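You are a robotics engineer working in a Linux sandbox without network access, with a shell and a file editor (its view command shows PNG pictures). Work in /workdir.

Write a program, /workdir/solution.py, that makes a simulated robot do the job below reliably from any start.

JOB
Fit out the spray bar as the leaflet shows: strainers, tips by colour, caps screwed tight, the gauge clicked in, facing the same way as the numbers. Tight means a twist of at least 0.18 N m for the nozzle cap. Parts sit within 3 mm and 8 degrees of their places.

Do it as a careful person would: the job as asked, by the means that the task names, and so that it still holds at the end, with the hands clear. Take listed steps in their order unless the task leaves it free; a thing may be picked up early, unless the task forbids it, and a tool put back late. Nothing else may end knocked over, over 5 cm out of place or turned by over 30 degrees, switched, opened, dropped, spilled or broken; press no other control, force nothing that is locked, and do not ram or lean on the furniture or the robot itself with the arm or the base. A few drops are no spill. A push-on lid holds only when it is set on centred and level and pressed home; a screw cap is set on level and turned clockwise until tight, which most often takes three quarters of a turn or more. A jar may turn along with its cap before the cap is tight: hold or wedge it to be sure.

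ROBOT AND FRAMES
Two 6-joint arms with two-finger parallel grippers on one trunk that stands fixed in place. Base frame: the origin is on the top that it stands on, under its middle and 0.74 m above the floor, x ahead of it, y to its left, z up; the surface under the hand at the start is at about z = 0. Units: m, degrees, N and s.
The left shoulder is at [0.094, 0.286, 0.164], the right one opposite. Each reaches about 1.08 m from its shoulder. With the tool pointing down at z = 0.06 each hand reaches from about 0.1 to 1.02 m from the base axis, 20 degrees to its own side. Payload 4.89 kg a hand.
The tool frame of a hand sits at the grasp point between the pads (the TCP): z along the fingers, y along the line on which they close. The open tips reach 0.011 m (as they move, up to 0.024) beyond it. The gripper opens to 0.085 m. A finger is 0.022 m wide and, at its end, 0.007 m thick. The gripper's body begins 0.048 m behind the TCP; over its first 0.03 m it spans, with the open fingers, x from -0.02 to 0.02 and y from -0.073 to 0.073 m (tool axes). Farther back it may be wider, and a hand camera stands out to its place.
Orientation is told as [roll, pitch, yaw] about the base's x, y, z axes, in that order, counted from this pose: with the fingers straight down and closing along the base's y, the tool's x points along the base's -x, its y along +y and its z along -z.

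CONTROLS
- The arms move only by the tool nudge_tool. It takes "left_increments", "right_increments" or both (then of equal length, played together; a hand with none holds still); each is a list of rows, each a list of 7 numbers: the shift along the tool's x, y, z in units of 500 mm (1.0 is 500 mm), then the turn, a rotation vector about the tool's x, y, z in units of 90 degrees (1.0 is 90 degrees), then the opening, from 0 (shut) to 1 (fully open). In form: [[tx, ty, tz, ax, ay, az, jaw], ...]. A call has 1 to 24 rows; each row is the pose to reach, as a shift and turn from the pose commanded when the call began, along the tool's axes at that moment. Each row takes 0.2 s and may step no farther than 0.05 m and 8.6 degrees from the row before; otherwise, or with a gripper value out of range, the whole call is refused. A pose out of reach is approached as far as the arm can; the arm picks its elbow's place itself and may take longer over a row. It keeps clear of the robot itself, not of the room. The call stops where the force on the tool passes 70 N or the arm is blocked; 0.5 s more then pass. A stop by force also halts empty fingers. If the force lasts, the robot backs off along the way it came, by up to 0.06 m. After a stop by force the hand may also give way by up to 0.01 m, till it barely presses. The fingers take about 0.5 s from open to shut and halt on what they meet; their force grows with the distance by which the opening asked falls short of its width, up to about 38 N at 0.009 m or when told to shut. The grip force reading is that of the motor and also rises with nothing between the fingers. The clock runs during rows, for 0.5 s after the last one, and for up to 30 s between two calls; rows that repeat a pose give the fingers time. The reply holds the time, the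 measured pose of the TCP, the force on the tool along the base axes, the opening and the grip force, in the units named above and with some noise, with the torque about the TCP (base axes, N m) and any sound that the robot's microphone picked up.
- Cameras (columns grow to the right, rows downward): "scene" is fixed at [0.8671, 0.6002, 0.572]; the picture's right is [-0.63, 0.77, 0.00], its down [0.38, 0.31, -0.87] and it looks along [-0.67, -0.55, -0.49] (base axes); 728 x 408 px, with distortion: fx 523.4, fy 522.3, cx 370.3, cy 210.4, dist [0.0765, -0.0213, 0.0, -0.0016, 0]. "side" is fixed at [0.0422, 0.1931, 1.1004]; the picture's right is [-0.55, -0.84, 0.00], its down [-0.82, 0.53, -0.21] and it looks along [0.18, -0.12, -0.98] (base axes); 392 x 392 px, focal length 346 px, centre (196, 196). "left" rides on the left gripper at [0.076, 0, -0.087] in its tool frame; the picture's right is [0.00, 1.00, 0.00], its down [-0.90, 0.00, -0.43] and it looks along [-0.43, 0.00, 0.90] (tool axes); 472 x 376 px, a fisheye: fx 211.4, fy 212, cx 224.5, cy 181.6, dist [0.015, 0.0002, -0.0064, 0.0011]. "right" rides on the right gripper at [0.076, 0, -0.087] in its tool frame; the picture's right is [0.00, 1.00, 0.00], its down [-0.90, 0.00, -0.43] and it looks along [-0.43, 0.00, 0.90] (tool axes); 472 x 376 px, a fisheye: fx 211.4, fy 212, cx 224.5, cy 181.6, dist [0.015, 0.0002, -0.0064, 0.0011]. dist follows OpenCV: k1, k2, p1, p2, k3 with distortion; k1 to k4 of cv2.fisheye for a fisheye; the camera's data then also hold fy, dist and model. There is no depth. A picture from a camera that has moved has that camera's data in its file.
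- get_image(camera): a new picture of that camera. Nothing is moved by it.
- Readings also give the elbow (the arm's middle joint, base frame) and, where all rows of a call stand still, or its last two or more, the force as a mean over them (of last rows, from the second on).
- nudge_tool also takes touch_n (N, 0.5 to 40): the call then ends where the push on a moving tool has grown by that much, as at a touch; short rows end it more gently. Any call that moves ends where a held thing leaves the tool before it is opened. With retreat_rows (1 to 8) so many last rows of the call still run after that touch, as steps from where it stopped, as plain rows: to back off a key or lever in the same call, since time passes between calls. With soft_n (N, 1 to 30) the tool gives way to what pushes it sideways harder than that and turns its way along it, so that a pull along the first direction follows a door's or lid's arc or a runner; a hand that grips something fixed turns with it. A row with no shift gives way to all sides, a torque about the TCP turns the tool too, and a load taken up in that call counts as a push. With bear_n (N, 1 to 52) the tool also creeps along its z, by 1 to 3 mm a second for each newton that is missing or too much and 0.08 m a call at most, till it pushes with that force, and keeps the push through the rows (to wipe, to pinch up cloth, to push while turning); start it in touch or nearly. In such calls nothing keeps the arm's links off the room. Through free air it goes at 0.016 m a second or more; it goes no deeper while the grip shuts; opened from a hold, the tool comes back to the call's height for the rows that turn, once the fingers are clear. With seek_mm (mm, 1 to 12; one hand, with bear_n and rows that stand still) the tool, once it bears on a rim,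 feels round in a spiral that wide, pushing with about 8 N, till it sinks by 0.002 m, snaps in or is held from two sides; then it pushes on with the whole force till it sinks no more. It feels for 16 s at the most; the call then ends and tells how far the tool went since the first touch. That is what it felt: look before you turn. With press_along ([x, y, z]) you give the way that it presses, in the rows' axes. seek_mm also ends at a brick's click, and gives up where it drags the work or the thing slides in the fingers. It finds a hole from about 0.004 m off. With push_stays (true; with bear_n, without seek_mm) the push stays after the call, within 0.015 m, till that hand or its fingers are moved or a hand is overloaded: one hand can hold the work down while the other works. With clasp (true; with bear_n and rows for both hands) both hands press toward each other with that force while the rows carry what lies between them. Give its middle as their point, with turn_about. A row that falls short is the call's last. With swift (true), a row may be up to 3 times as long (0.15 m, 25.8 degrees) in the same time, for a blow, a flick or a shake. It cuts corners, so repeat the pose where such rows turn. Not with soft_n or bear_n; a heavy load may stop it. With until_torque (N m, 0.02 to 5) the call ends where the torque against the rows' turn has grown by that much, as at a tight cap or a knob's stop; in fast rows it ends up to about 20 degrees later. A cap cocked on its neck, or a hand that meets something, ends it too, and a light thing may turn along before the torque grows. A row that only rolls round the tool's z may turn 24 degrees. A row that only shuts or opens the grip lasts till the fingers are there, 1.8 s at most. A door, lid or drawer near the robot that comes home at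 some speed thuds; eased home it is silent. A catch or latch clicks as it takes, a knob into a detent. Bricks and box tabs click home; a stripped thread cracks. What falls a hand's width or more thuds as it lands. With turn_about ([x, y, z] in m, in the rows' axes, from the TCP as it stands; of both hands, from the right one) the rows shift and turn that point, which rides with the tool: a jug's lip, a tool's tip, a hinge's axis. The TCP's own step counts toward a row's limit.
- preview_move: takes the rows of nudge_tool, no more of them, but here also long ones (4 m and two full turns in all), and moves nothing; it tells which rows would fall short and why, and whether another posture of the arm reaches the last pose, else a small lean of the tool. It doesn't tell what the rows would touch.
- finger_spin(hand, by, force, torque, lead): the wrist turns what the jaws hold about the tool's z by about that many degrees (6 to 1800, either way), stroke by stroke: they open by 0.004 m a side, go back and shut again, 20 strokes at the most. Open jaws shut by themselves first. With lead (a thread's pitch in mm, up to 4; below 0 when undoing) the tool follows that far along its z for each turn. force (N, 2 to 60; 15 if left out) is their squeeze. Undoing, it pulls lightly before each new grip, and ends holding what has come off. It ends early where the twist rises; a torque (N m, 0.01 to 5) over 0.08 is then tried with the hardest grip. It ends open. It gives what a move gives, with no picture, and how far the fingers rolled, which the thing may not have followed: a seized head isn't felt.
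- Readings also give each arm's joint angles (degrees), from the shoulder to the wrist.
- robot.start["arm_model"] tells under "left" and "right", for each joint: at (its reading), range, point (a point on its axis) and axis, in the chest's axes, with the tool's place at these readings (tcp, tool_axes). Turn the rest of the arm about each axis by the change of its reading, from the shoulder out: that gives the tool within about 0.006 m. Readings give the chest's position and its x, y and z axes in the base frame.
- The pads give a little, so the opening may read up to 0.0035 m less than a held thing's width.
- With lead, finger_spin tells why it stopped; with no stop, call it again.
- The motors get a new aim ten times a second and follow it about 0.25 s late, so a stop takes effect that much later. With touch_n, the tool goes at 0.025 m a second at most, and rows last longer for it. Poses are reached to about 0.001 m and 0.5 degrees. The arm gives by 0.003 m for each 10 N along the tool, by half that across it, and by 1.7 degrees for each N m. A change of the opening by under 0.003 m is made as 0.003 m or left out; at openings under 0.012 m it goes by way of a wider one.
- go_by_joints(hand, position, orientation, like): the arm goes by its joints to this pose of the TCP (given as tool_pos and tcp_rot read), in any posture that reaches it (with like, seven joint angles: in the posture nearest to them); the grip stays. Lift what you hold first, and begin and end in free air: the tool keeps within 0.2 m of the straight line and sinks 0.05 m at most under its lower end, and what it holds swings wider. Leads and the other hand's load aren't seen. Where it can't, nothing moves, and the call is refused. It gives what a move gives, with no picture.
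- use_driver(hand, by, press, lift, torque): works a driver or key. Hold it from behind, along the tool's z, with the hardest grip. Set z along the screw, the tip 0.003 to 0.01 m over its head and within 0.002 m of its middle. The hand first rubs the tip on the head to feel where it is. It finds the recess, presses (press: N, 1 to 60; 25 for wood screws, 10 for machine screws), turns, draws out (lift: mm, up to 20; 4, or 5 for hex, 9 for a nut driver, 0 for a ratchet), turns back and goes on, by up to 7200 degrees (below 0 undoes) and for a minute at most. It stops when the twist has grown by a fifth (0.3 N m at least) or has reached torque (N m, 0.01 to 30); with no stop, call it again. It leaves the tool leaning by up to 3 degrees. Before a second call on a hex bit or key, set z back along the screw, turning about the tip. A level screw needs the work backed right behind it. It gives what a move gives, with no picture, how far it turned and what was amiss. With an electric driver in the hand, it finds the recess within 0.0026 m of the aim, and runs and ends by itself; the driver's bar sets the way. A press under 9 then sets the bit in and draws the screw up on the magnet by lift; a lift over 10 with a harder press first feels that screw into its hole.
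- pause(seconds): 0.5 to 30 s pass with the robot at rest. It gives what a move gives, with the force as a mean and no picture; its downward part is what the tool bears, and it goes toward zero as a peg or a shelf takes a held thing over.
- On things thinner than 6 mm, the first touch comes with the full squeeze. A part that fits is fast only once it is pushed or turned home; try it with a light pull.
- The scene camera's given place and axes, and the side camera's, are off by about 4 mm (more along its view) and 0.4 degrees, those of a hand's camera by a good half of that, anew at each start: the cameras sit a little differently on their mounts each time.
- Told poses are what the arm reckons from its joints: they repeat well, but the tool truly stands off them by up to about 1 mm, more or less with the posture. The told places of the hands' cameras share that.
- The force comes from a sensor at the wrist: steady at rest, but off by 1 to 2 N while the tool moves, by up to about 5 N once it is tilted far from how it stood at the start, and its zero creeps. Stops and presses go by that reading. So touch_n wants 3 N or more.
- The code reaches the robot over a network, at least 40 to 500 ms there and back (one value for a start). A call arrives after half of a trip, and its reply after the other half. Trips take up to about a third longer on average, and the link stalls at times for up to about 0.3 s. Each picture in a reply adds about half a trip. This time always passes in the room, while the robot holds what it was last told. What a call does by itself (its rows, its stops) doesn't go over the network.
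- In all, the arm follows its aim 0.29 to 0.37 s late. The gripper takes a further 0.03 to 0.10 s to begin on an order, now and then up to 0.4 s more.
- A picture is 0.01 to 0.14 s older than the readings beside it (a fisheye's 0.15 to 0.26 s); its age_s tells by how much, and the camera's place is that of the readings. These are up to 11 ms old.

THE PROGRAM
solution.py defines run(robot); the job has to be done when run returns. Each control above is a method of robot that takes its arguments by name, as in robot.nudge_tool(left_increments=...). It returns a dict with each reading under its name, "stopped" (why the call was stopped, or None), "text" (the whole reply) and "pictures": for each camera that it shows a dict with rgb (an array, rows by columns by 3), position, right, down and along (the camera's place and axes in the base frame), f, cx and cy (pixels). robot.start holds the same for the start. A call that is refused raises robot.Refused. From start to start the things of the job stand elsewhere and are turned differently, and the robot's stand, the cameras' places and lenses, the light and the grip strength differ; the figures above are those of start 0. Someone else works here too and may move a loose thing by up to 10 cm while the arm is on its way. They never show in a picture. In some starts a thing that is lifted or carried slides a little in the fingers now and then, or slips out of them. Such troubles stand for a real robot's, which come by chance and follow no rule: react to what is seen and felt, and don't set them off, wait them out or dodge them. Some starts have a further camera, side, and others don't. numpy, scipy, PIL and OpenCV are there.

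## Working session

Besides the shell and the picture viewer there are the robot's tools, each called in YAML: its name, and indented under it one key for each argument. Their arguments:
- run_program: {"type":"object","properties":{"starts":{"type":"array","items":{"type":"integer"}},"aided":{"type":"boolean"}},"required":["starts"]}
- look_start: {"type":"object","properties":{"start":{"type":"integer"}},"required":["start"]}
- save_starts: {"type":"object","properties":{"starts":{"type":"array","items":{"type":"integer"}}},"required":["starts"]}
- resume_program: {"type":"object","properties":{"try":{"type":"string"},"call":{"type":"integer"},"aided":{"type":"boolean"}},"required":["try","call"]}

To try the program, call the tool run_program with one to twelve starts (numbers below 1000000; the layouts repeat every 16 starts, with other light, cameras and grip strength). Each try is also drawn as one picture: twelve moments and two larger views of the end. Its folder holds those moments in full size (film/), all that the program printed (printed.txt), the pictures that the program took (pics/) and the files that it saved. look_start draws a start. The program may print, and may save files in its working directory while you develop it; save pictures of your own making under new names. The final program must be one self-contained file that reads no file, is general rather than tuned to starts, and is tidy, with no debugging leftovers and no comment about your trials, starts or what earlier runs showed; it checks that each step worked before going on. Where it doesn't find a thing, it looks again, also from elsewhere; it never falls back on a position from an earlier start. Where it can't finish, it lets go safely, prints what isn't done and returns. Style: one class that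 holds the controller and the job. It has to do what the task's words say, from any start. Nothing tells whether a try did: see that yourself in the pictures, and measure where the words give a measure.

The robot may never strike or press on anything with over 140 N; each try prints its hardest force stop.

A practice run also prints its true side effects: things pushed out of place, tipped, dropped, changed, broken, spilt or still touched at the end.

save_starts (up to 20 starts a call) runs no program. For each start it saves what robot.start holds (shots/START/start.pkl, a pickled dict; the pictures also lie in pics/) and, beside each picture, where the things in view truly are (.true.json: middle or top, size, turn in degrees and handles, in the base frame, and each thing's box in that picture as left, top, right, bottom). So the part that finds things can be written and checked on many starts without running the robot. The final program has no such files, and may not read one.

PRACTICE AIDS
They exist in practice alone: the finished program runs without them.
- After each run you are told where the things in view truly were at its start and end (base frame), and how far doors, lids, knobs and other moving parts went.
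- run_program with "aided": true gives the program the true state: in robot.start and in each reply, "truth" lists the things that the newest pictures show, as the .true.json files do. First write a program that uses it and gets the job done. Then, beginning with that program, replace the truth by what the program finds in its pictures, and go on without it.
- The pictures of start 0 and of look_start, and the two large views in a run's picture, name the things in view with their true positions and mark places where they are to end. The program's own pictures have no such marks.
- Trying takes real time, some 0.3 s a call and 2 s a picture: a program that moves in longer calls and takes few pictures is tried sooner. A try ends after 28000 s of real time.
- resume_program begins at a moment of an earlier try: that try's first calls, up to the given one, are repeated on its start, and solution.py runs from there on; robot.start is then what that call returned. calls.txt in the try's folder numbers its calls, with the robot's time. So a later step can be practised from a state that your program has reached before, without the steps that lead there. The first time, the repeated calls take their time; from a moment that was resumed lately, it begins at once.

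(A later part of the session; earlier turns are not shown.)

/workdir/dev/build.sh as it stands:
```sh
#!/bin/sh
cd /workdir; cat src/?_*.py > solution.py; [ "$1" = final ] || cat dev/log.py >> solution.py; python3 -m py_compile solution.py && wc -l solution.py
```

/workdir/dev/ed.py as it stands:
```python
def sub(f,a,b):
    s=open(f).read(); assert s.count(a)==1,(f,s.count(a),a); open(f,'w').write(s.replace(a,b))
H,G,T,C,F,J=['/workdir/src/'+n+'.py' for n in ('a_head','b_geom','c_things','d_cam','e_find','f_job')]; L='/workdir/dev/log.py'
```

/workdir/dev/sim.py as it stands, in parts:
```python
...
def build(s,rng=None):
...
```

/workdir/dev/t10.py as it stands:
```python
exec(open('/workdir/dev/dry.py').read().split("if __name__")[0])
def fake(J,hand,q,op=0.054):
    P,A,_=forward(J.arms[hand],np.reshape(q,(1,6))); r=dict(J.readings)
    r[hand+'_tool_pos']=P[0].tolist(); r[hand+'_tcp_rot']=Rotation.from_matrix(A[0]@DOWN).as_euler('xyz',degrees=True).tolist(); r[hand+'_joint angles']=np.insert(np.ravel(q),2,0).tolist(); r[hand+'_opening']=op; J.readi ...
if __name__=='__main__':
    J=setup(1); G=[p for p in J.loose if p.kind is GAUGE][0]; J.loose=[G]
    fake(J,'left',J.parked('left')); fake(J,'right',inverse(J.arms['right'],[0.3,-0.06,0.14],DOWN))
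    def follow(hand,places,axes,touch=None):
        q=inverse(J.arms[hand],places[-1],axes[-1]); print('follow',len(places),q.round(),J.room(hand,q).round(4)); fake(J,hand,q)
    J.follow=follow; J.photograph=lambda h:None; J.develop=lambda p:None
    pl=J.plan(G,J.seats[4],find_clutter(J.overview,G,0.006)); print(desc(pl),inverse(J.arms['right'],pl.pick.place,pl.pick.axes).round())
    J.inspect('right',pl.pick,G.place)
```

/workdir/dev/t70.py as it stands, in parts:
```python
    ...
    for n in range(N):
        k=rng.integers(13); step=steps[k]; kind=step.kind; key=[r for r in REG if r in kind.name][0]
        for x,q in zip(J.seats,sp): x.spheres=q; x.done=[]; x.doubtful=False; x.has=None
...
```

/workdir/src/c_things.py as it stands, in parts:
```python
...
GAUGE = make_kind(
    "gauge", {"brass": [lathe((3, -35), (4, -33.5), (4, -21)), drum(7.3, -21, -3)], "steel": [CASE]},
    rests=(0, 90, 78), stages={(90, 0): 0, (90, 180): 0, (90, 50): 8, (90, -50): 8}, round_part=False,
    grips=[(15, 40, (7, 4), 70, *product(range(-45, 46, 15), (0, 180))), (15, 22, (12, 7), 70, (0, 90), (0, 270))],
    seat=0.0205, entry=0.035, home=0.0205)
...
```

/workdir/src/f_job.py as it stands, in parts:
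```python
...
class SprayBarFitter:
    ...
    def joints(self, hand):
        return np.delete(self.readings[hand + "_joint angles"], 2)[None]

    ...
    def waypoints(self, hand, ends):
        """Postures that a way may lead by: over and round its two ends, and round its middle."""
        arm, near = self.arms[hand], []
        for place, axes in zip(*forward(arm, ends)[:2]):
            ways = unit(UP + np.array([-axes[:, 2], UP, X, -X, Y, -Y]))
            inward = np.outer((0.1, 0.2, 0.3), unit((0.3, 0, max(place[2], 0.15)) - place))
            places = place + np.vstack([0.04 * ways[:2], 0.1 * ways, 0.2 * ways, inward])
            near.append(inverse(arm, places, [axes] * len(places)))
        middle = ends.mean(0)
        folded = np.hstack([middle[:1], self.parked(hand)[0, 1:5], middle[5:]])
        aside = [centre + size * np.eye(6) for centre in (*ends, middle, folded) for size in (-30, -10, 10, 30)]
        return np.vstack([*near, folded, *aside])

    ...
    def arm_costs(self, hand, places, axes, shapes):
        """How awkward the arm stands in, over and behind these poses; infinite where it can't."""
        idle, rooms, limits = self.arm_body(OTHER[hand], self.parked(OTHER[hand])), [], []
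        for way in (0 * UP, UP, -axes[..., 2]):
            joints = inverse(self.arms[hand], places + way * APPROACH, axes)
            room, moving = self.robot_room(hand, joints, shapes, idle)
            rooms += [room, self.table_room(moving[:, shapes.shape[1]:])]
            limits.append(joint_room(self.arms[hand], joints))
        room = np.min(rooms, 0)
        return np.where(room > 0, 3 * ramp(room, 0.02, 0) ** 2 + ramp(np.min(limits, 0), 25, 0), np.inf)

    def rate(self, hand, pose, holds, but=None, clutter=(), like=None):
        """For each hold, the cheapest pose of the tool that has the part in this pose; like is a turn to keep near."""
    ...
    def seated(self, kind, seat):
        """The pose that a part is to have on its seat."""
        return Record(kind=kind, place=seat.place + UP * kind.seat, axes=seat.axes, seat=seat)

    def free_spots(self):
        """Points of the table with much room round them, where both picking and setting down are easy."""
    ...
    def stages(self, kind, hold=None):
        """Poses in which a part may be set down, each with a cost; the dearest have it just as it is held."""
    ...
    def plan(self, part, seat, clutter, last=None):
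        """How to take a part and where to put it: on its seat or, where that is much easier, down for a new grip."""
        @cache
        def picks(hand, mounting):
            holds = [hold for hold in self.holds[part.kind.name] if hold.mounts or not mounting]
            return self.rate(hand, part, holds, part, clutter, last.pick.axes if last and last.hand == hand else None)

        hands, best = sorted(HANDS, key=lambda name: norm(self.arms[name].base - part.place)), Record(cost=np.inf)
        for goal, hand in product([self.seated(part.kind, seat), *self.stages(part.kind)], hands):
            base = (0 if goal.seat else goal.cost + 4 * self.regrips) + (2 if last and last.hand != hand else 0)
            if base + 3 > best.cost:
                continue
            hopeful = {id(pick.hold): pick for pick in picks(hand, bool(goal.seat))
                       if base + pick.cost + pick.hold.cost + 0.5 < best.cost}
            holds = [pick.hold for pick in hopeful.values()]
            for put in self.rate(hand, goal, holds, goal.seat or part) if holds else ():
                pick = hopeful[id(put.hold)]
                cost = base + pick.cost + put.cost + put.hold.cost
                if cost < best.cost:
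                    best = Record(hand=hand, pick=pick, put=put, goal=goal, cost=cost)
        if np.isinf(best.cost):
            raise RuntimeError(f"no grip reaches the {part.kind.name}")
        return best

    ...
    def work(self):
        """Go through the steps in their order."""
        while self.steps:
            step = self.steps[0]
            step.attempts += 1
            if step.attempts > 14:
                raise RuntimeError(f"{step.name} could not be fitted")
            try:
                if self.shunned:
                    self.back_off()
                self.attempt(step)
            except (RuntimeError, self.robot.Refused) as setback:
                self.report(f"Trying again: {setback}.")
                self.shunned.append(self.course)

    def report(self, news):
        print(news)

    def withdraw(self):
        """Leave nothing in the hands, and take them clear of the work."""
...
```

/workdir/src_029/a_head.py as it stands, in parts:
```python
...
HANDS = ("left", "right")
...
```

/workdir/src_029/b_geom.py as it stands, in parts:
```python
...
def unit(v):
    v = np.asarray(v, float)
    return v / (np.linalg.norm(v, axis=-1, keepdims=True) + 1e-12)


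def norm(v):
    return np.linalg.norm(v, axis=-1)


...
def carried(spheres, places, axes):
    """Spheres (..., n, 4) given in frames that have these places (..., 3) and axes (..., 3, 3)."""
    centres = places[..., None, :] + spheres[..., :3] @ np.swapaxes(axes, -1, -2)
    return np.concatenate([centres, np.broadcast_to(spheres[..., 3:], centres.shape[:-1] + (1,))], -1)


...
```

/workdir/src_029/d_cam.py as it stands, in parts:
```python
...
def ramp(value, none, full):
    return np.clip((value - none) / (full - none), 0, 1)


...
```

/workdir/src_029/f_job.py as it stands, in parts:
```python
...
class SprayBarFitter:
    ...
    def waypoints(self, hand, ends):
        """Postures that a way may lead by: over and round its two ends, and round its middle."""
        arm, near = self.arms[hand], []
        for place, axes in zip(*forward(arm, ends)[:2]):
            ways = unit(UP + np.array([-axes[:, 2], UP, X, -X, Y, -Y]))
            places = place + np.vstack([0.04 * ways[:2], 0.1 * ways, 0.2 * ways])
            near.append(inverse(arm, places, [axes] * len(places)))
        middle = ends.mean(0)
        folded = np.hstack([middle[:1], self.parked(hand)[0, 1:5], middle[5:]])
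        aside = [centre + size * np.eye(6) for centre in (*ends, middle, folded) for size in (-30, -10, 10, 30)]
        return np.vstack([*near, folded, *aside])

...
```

```bash
cd /workdir; python3 - <<'E'
exec(open('dev/ed.py').read())
sub(J,'''            inward = np.outer((0.1, 0.2, 0.3), unit((0.3, 0, max(place[2], 0.15)) - place))
            places = place + np.vstack([0.04 * ways[:2], 0.1 * ways, 0.2 * ways, inward])
''','''            places = place + np.vstack([0.04 * ways[:2], 0.1 * ways, 0.2 * ways])
''')
sub(J,'''        room = np.min(rooms, 0)
        return np.where(room > 0, 3 * ramp(room, 0.02, 0) ** 2 + ramp(np.min(limits, 0), 25, 0), np.inf)
''','''        room, across = np.min(rooms, 0), ramp(joints[:, 0], 75, 90)  # the way in past the post is narrow
        return np.where(room > 0, 3 * ramp(room, 0.02, 0) ** 2 + ramp(np.min(limits, 0), 25, 0) + 4 * across, np.inf)
''')
sub(J,'''        hands, best = sorted(HANDS, key=lambda name: norm(self.arms[name].base - part.place)), Record(cost=np.inf)
        for goal, hand in product([self.seated(part.kind, seat), *self.stages(part.kind)], hands):
''','''        @cache
        def mounts(hand):
            holds = [hold for hold in self.holds[part.kind.name] if hold.mounts]
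            return {id(put.hold): put for put in self.rate(hand, home, holds, seat)}

        def sequel(goal):
            """What the gauge, which fits only one way round, costs beyond the usual when it is mounted from there."""
            costs = [pick.cost + pick.hold.cost + mounts(hand)[id(pick.hold)].cost for hand in HANDS if mounts(hand)
                     for pick in self.rate(hand, goal, [put.hold for put in mounts(hand).values()], part)]
            return np.clip(min(costs, default=np.inf) - 5, 0, 12)

        home, best = self.seated(part.kind, seat), Record(cost=np.inf)
        hands = sorted(HANDS, key=lambda name: norm(self.arms[name].base - part.place))
        for goal, hand in product([home, *self.stages(part.kind)], hands):
''')
sub(J,'''            if base + 3 > best.cost:
                continue
''','''            if part.kind is GAUGE and goal is not home and base + 3 < best.cost:
                base += sequel(goal)
            if base + 3 > best.cost:
                continue
''')
E
dev/build.sh final; cat > dev/t72.py <<'E'
src=open('/workdir/dev/sim.py').read().split("if __name__=='__main__':")[0]; exec(src)
for s in map(int,sys.argv[1:]):
    J=build(s); steps=list(J.steps)
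    for sx in steps[:12]:
        g=J.seated(sx.kind,J.seats[sx.neck]); g.seat.spheres=np.vstack([g.seat.spheres,carried(sx.kind.spheres,g.place,g.axes)])
    J.loose=[]; home=J.seated(GAUGE,J.seats[4]); t0=time.time()
    M={h:{id(p.hold):p for p in J.rate(h,home,[x for x in J.holds['gauge'] if x.mounts],J.seats[4])} for h in HANDS}; t1=time.time(); out=[]
    for g in list(J.stages(GAUGE)):
        out.append(min([p.cost+p.hold.cost+M[h][id(p.hold)].cost for h in HANDS for p in J.rate(h,g,[x.hold for x in M[h].values()])],default=np.inf))
    print(s,[len(M[h]) for h in HANDS],'%.2f %.2f'%(t1-t0,time.time()-t1),np.round(J.free_spots(),2)[:,:2].tolist()); print(np.reshape(out,(4,-1)).round(0))
E
export OMP_NUM_THREADS=1; python3 dev/t72.py 7 2 0
```

```text
1535 solution.py
7 [491, 1048] 0.66 1.19 [[0.19, -0.13], [0.41, -0.16], [0.42, -0.27], [0.4, 0.02]]
[[ 5. inf 13. inf  4.  5. inf 10.  5.  5. inf  5.  4.  5. inf inf]
 [inf inf inf inf inf  8. inf inf inf  8. inf inf inf inf inf inf]
 [ 6. inf 10. inf  6.  7. inf inf  6.  7. inf inf  6.  7. inf inf]
 [ 7. inf 14. inf  7.  7. inf inf  7.  7. inf 16.  7.  8. inf inf]]
2 [325, 1055] 0.67 1.62 [[0.38, -0.11], [0.4, 0.04], [0.42, 0.34], [0.43, 0.22]]
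[[ 5.  5. 16.  5.  5.  5.  6.  5.  6.  5. inf  5.  6.  5.  6.  5.]
 [ 7.  7. inf 12.  7.  7. inf inf inf inf inf inf  9.  9. inf inf]
 [ 6.  8. 25.  7.  6.  6. 26.  9. inf  6. inf inf inf  6. 11. inf]
 [ 7.  7. inf  7.  7.  9. 16.  8.  9.  8. inf  9. 10.  9.  7.  9.]]
0 [1116, 1279] 0.81 2.12 [[0.41, 0.12], [0.19, -0.04], [0.42, -0.19], [0.42, 0.02]]
[[ 5.  4.  7.  4.  5.  5. inf inf  4.  5.  4.  4.  4.  4. inf  4.]
 [ 6.  5. inf  8. 10. 10. 13. inf  7.  5. inf  8.  6.  5. inf  8.]
 [ 6.  6. inf  6.  6. inf inf inf  6.  7. inf  6.  6.  6. inf  6.]
 [ 7.  9. inf  7.  9. inf inf inf  7.  7. inf  7.  7.  9. inf  7.]]
```

```bash
cd /workdir; sed -e "s/k=rng.integers(13)/k=12/; s/^REG=.*/REG={'gau':((0.1,0.6),(-0.5,-0.03))}/" -e "s/^        if not ok and not notes.*/        print(s,(pl*1e3).round().astype(int)[:2],'up' if ax[2,0]>0 else 'dn',[x.split('] ',1)[1][:9]+x[x.find('STAGE')+5:]*('STAGE' in x) for x in J.notes if x.startswith('gauge [')][:5]) if J.steps or J.regrips or any('STAGE' in x for x in J.notes) else 0/" dev/t70.py > dev/t73.py; export OMP_NUM_THREADS=1; (timeout 560 python3 dev/t73.py 1 40 7 > /tmp/m1.txt 2>&1 & timeout 560 python3 dev/t73.py 2 20 2 11 > /tmp/m2.txt 2>&1; wait); cut -c1-210 /tmp/m1.txt /tmp/m2.txt
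```

```text
7 [172 -54] dn ['r c8.1(1. [ 0.19 -0.16  0.01] t90']
7 [ 202 -377] up ['r c14.5(3 [ 0.41 -0.16  0.01] t90', 'r c7.9(2.']
7 [407 -69] dn ['r c7.0(0. [ 0.19 -0.13  0.01] t90']
7 [ 423 -162] up ['r c9.2(0. [ 0.42 -0.28  0.01] t90', 'r c7.9(2.']
7 [ 208 -200] up ['r c11.5(1 [ 0.41 -0.16  0.01] t90', 'r c7.9(2.']
7 [ 175 -273] dn ['r c10.4(3 [ 0.41 -0.16  0.01] t90']
7 [ 446 -416] up ['r c9.4(0. [ 0.41 -0.16  0.01] t90', 'r c7.9(2.']
7 [ 231 -302] up ['r c14.3(4 [ 0.41 -0.16  0.01] t90', 'r c7.9(2.']
7 [ 432 -286] up ['r c9.2(0. [ 0.41 -0.16  0.01] t90', 'r c7.9(2.']
7 [ 206 -438] up ['l c12.8(2 [ 0.41 -0.16  0.01] t90', 'r c7.9(2.']
7 [ 216 -105] up ['r c9.5(0. [ 0.41 -0.16  0.01] t90', 'r c7.9(2.']
7 [ 413 -174] dn ['r c6.5(0. [ 0.19 -0.13  0.01] t90']
7 [ 586 -366] up ['r c8.9(0. [ 0.41 -0.16  0.01] t90', 'r c7.9(2.']
7 [205 -75] up ['r c9.1(0. [ 0.41 -0.16  0.01] t90', 'r c7.9(2.']
7 [ 600 -377] up ['r c8.9(0. [ 0.41 -0.16  0.01] t90', 'r c7.9(2.']
7 [138 -47] up ['r c9.8(1. [ 0.41 -0.16  0.01] t90', 'r c7.9(2.']
7 [ 437 -232] up ['r c9.2(0. [ 0.41 -0.13  0.01] t90', 'r c8.4(2.']
7 [ 196 -248] up ['r c12.5(3 [ 0.41 -0.16  0.01] t90', 'r c7.9(2.']
done 7 40
2 [ 507 -457] up ['r c7.6(0. [ 0.38 -0.11  0.01] t90', 'r c7.1(2.']
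2 [ 194 -474] dn ['l c11.7(4 [ 0.38 -0.11  0.01] t90']
2 [ 451 -285] up ['r c7.8(0. [ 0.38 -0.11  0.01] t90', 'r c7.1(2.']
2 [ 150 -288] dn ['r c10.4(3 [ 0.38 -0.11  0.01] t90']
2 [ 445 -239] up ['r c7.7(0. [ 0.38 -0.11  0.01] t90', 'r c7.1(2.']
2 [ 105 -111] up ['r c9.2(1. [ 0.38 -0.11  0.01] t90', 'r c7.1(2.']
2 [ 295 -328] up ['l c9.7(1. [ 0.38 -0.11  0.01] t90', 'r c7.2(1.']
2 [ 407 -366] up ['r c9.0(1. [ 0.38 -0.11  0.01] t90', 'r c7.1(2.']
2 [ 333 -115] up ['r c7.9(0. [0.4  0.04 0.01] t90', 'r c7.1(2.']
done 2 20
11 [ 230 -301] up ['r c12.3(1 [ 0.2  -0.19  0.01] t90', 'r c7.0(2.']
11 [ 138 -150] up ['l c14.3(0 [0.27 0.26 0.01] t90', 'r c8.3(2.']
11 [ 399 -295] up ['r c9.9(0. [ 0.2  -0.19  0.01] t90', 'r c7.0(2.']
11 [ 363 -301] up ['l c11.9(0 [0.27 0.26 0.01] t90', 'r c8.3(2.']
11 [ 469 -415] up ['r c10.1(0 [ 0.2  -0.19  0.01] t90', 'r c7.0(2.']
done 11 20
```

```bash
cd /workdir; export OMP_NUM_THREADS=1; (python3 dev/sim.py 0 1 2 3 4 5 6 7 > /tmp/s1.txt 2>&1 &  python3 dev/sim.py 8 9 10 11 12 13 14 15 > /tmp/s2.txt 2>&1; wait); grep -v "test slip\|base" /tmp/s1.txt /tmp/s2.txt -h | cut -c1-130
```

```text
== 0 rows 1958 t 28
     yellow tip 2 [321 422   9] l c9.8(3.9,0.6,0.3) lean-50 w21 tilt58>9 STAGE [0.41 0.12 0.01] t41
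== 1 rows 1836 t 25
     gauge [ 488 -341   11] r c6.9(2.0,3.2,1.6) lean-40 w40 tilt50>57
== 2 rows 1950 t 26
     strainer 4 [200  66   9] l c8.5(3.9,2.8,1.8) lean-50 w21 tilt30>50
     green tip 3 [275  95  12] r c21.6(19.6,0.3,1.8) lean-20 w13 tilt20>20
== 3 rows 2009 t 26
== 4 rows 1953 t 30
     strainer 1 [175 293   9] l c13.0(3.8,0.6,1.8) lean-110 w21 tilt33>30 STAGE [ 0.41 -0.07  0.01] t80
     gauge [ 474 -406   11] r c6.9(1.8,3.5,1.6) lean-40 w40 tilt50>57
== 5 rows 1914 t 26
== 6 rows 1822 t 27
     gauge [ 335 -318   11] r c6.9(2.3,3.5,1.1) lean-40 w40 tilt50>42
== 7 rows 2249 t 42
     green tip 3 [320 106   9] r c12.6(1.7,0.5,0.3) lean90 w21 tilt23>18 STAGE [ 0.19 -0.13  0.01] t108
     green tip 3 [ 185 -135    9] r c12.7(0.9,2.5,0.3) lean-90 w21 tilt18>49 STAGE [ 0.41 -0.16  0.01] t41
     red tip 4 [417 207   9] r c8.8(0.0,2.4,1.0) lean100 w21 tilt8>59 STAGE [ 0.41 -0.16  0.01] t41
     gauge [ 539 -324   11] r c9.5(1.6,0.9,1.6) lean-70 w40 tilt20>20 STAGE [ 0.41 -0.16  0.01] t90
== 8 rows 1939 t 26
== 9 rows 1997 t 22
== 10 rows 1900 t 21
== 11 rows 2125 t 34
     red tip 1 [410 232   9] l c11.8(0.9,0.6,0.3) lean-100 w21 tilt8>8 STAGE [ 0.19 -0.09  0.01] t108
     red tip 1 [185 -95   9] r c12.4(0.6,2.5,0.3) lean90 w21 tilt18>49 STAGE [ 0.18 -0.18  0.01] t41
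== 12 rows 1755 t 24
== 13 rows 1952 t 25
== 14 rows 1862 t 28
== 15 rows 1793 t 24
```

```bash
cd /workdir; export OMP_NUM_THREADS=1; (timeout 560 python3 dev/t70.py 1 50 0 2 > /tmp/m1.txt 2>&1 & timeout 560 python3 dev/t70.py 2 50 7 9 > /tmp/m2.txt 2>&1; wait); cut -c1-200 /tmp/m1.txt /tmp/m2.txt
```

```text
0 BAD strainer 1 t80 [65 42  9] gap 17 base 378 14 no grip reaches the strainer.
0 OK  gauge t90 [ 78 -48  11] gap 13 base 373 1 no grip reaches the gauge.
done 0 50
2 BAD gauge t90 [75 25 11] gap 11 base 396 14 no grip reaches the gauge.
2 BAD red tip 4 t0 [80  9 12] gap 17 base 412 14 no grip reaches the red tip.
done 2 50
done 7 50
9 BAD strainer 3 t80 [87 -6  9] gap 24 base 415 14 no grip reaches the strainer.
9 BAD gauge t90 [92 -7 11] gap 16 base 414 14 no grip reaches the gauge.
done 9 50
```

```bash
cd /workdir; export OMP_NUM_THREADS=1; for p in "57 50" "40 65" "20 75" "75 45" "100 10"; do echo "-- $p"; python3 dev/t71.py 7 3 $p 0 0 | cut -c1-120 | tail -2; done; awk 'length>120{print FILENAME": "FNR}' solution.py; diff src_029/f_job.py src/f_job.py
```

```text
-- 57 50
l c4.8(3.5,0.3,1.0) lean-20 w21 tilt20>20
[]
-- 40 65
l c3.4(3.0,0.1,0.3) lean-10 w21 tilt10>10
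[]
-- 20 75
l c3.4(3.1,0.1,0.3) lean-10 w21 tilt10>10
[]
-- 75 45
r c3.0(2.0,0.6,0.3) lean30 w21 tilt30>30
['base 39 at [75. 45. 12.]']
-- 100 10
l c2.3(1.8,0.3,0.3) lean-20 w21 tilt20>20
[]
167c167
<         room = np.min([gaps(tool, column).min(1) - 0.025, gaps(moving, POST).min(1) - 0.025,
---
>         room = np.min([gaps(tool, column).min(1) - 0.025, gaps(moving, POST).min(1) - 0.012,
205,206c205,206
<         room = np.min(rooms, 0)
<         return np.where(room > 0, 3 * ramp(room, 0.02, 0) ** 2 + ramp(np.min(limits, 0), 25, 0), np.inf)
---
>         room, across = np.min(rooms, 0), ramp(joints[:, 0], 75, 90)  # the way in past the post is narrow
>         return np.where(room > 0, 3 * ramp(room, 0.02, 0) ** 2 + ramp(np.min(limits, 0), 25, 0) + 4 * across, np.inf)
263,264c263,276
<         hands, best = sorted(HANDS, key=lambda name: norm(self.arms[name].base - part.place)), Record(cost=np.inf)
<         for goal, hand in product([self.seated(part.kind, seat), *self.stages(part.kind)], hands):
---
>         @cache
>         def mounts(hand):
>             holds = [hold for hold in self.holds[part.kind.name] if hold.mounts]
>             return {id(put.hold): put for put in self.rate(hand, home, holds, seat)}
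> 
>         def sequel(goal):
>             """What the gauge, which fits only one way round, costs beyond the usual when it is mounted from there."""
>             costs = [pick.cost + pick.hold.cost + mounts(hand)[id(pick.hold)].cost for hand in HANDS if mounts(hand)
>                      for pick in self.rate(hand, goal, [put.hold for put in mounts(hand).values()], part)]
>             return np.clip(min(costs, default=np.inf) - 5, 0, 12)
> 
>         home, best = self.seated(part.kind, seat), Record(cost=np.inf)
>         hands = sorted(HANDS, key=lambda name: norm(self.arms[name].base - part.place))
>         for goal, hand in product([home, *self.stages(part.kind)], hands):
265a278,279
>             if part.kind is GAUGE and goal is not home and base + 3 < best.cost:
>                 base += sequel(goal)
290c304
<                       hold=self.held[hand], body=np.vstack([POST + [0, 0, 0, 0.02], arm[0][0], arm[1][0], other_arm]))
---
>                       hold=self.held[hand], body=np.vstack([POST + [0, 0, 0, 0.01], arm[0][0], arm[1][0], other_arm]))
```

```bash
cd /workdir; python3 - <<'E'
exec(open('dev/ed.py').read())
sub(J,'''    def report(self, news):
        print(news)

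''','')
s=open(J).read().replace('self.report(','print('); open(J,'w').write(s)
E
cat dev/offl.py | head -5; sed -i 's#cat src/?_\*.py > solution.py; \[ "$1" = final \] || cat dev/log.py >> solution.py;#cat src/?_*.py > solution.py; [ "$1" = final ] || { sed -i "s/ print(f/ self.report(f/" solution.py; cat dev/log.py >> solution.py; };#' dev/build.sh; cat dev/build.sh; dev/build.sh final; grep -n "print(" solution.py; sed -n '/    def plan/,/return best$/p' src/f_job.py
```

```text
exec(open('/workdir/dev/load.py').read())
st=pickle.load(open('/workdir/shots/0/start.pkl','rb'))
ARMS={h:read_arm(st['arm_model'][h],np.array(st['chest position'])) for h in HANDS}
LENS=make_lens(st['pictures']['left'])
def tool_of(last,h): return Record(place=np.array(last[h+'_tool_pos']),axes=Rotation.from_euler('xyz',last[h+'_tcp_rot'],degrees=True).as_matrix()@DOWN)
#!/bin/sh
cd /workdir; cat src/?_*.py > solution.py; [ "$1" = final ] || { sed -i "s/ print(f/ self.report(f/" solution.py; cat dev/log.py >> solution.py; }; python3 -m py_compile solution.py && wc -l solution.py
1532 solution.py
1512:                print(f"Trying again: {setback}.")
1526:            print(f"Stopped: {failure}. Not done: {', '.join(step.name for step in self.steps)}.")
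    def plan(self, part, seat, clutter, last=None):
        """How to take a part and where to put it: on its seat or, where that is much easier, down for a new grip."""
        @cache
        def picks(hand, mounting):
            holds = [hold for hold in self.holds[part.kind.name] if hold.mounts or not mounting]
            return self.rate(hand, part, holds, part, clutter, last.pick.axes if last and last.hand == hand else None)

        @cache
        def mounts(hand):
            holds = [hold for hold in self.holds[part.kind.name] if hold.mounts]
            return {id(put.hold): put for put in self.rate(hand, home, holds, seat)}

        def sequel(goal):
            """What the gauge, which fits only one way round, costs beyond the usual when it is mounted from there."""
            costs = [pick.cost + pick.hold.cost + mounts(hand)[id(pick.hold)].cost for hand in HANDS if mounts(hand)
                     for pick in self.rate(hand, goal, [put.hold for put in mounts(hand).values()], part)]
            return np.clip(min(costs, default=np.inf) - 5, 0, 12)

        home, best = self.seated(part.kind, seat), Record(cost=np.inf)
        hands = sorted(HANDS, key=lambda name: norm(self.arms[name].base - part.place))
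        for goal, hand in product([home, *self.stages(part.kind)], hands):
            base = (0 if goal.seat else goal.cost + 4 * self.regrips) + (2 if last and last.hand != hand else 0)
            if part.kind is GAUGE and goal is not home and base + 3 < best.cost:
                base += sequel(goal)
            if base + 3 > best.cost:
                continue
            hopeful = {id(pick.hold): pick for pick in picks(hand, bool(goal.seat))
                       if base + pick.cost + pick.hold.cost + 0.5 < best.cost}
            holds = [pick.hold for pick in hopeful.values()]
            for put in self.rate(hand, goal, holds, goal.seat or part) if holds else ():
                pick = hopeful[id(put.hold)]
                cost = base + pick.cost + put.cost + put.hold.cost
                if cost < best.cost:
                    best = Record(hand=hand, pick=pick, put=put, goal=goal, cost=cost)
        if np.isinf(best.cost):
            raise RuntimeError(f"no grip reaches the {part.kind.name}")
        return best
```

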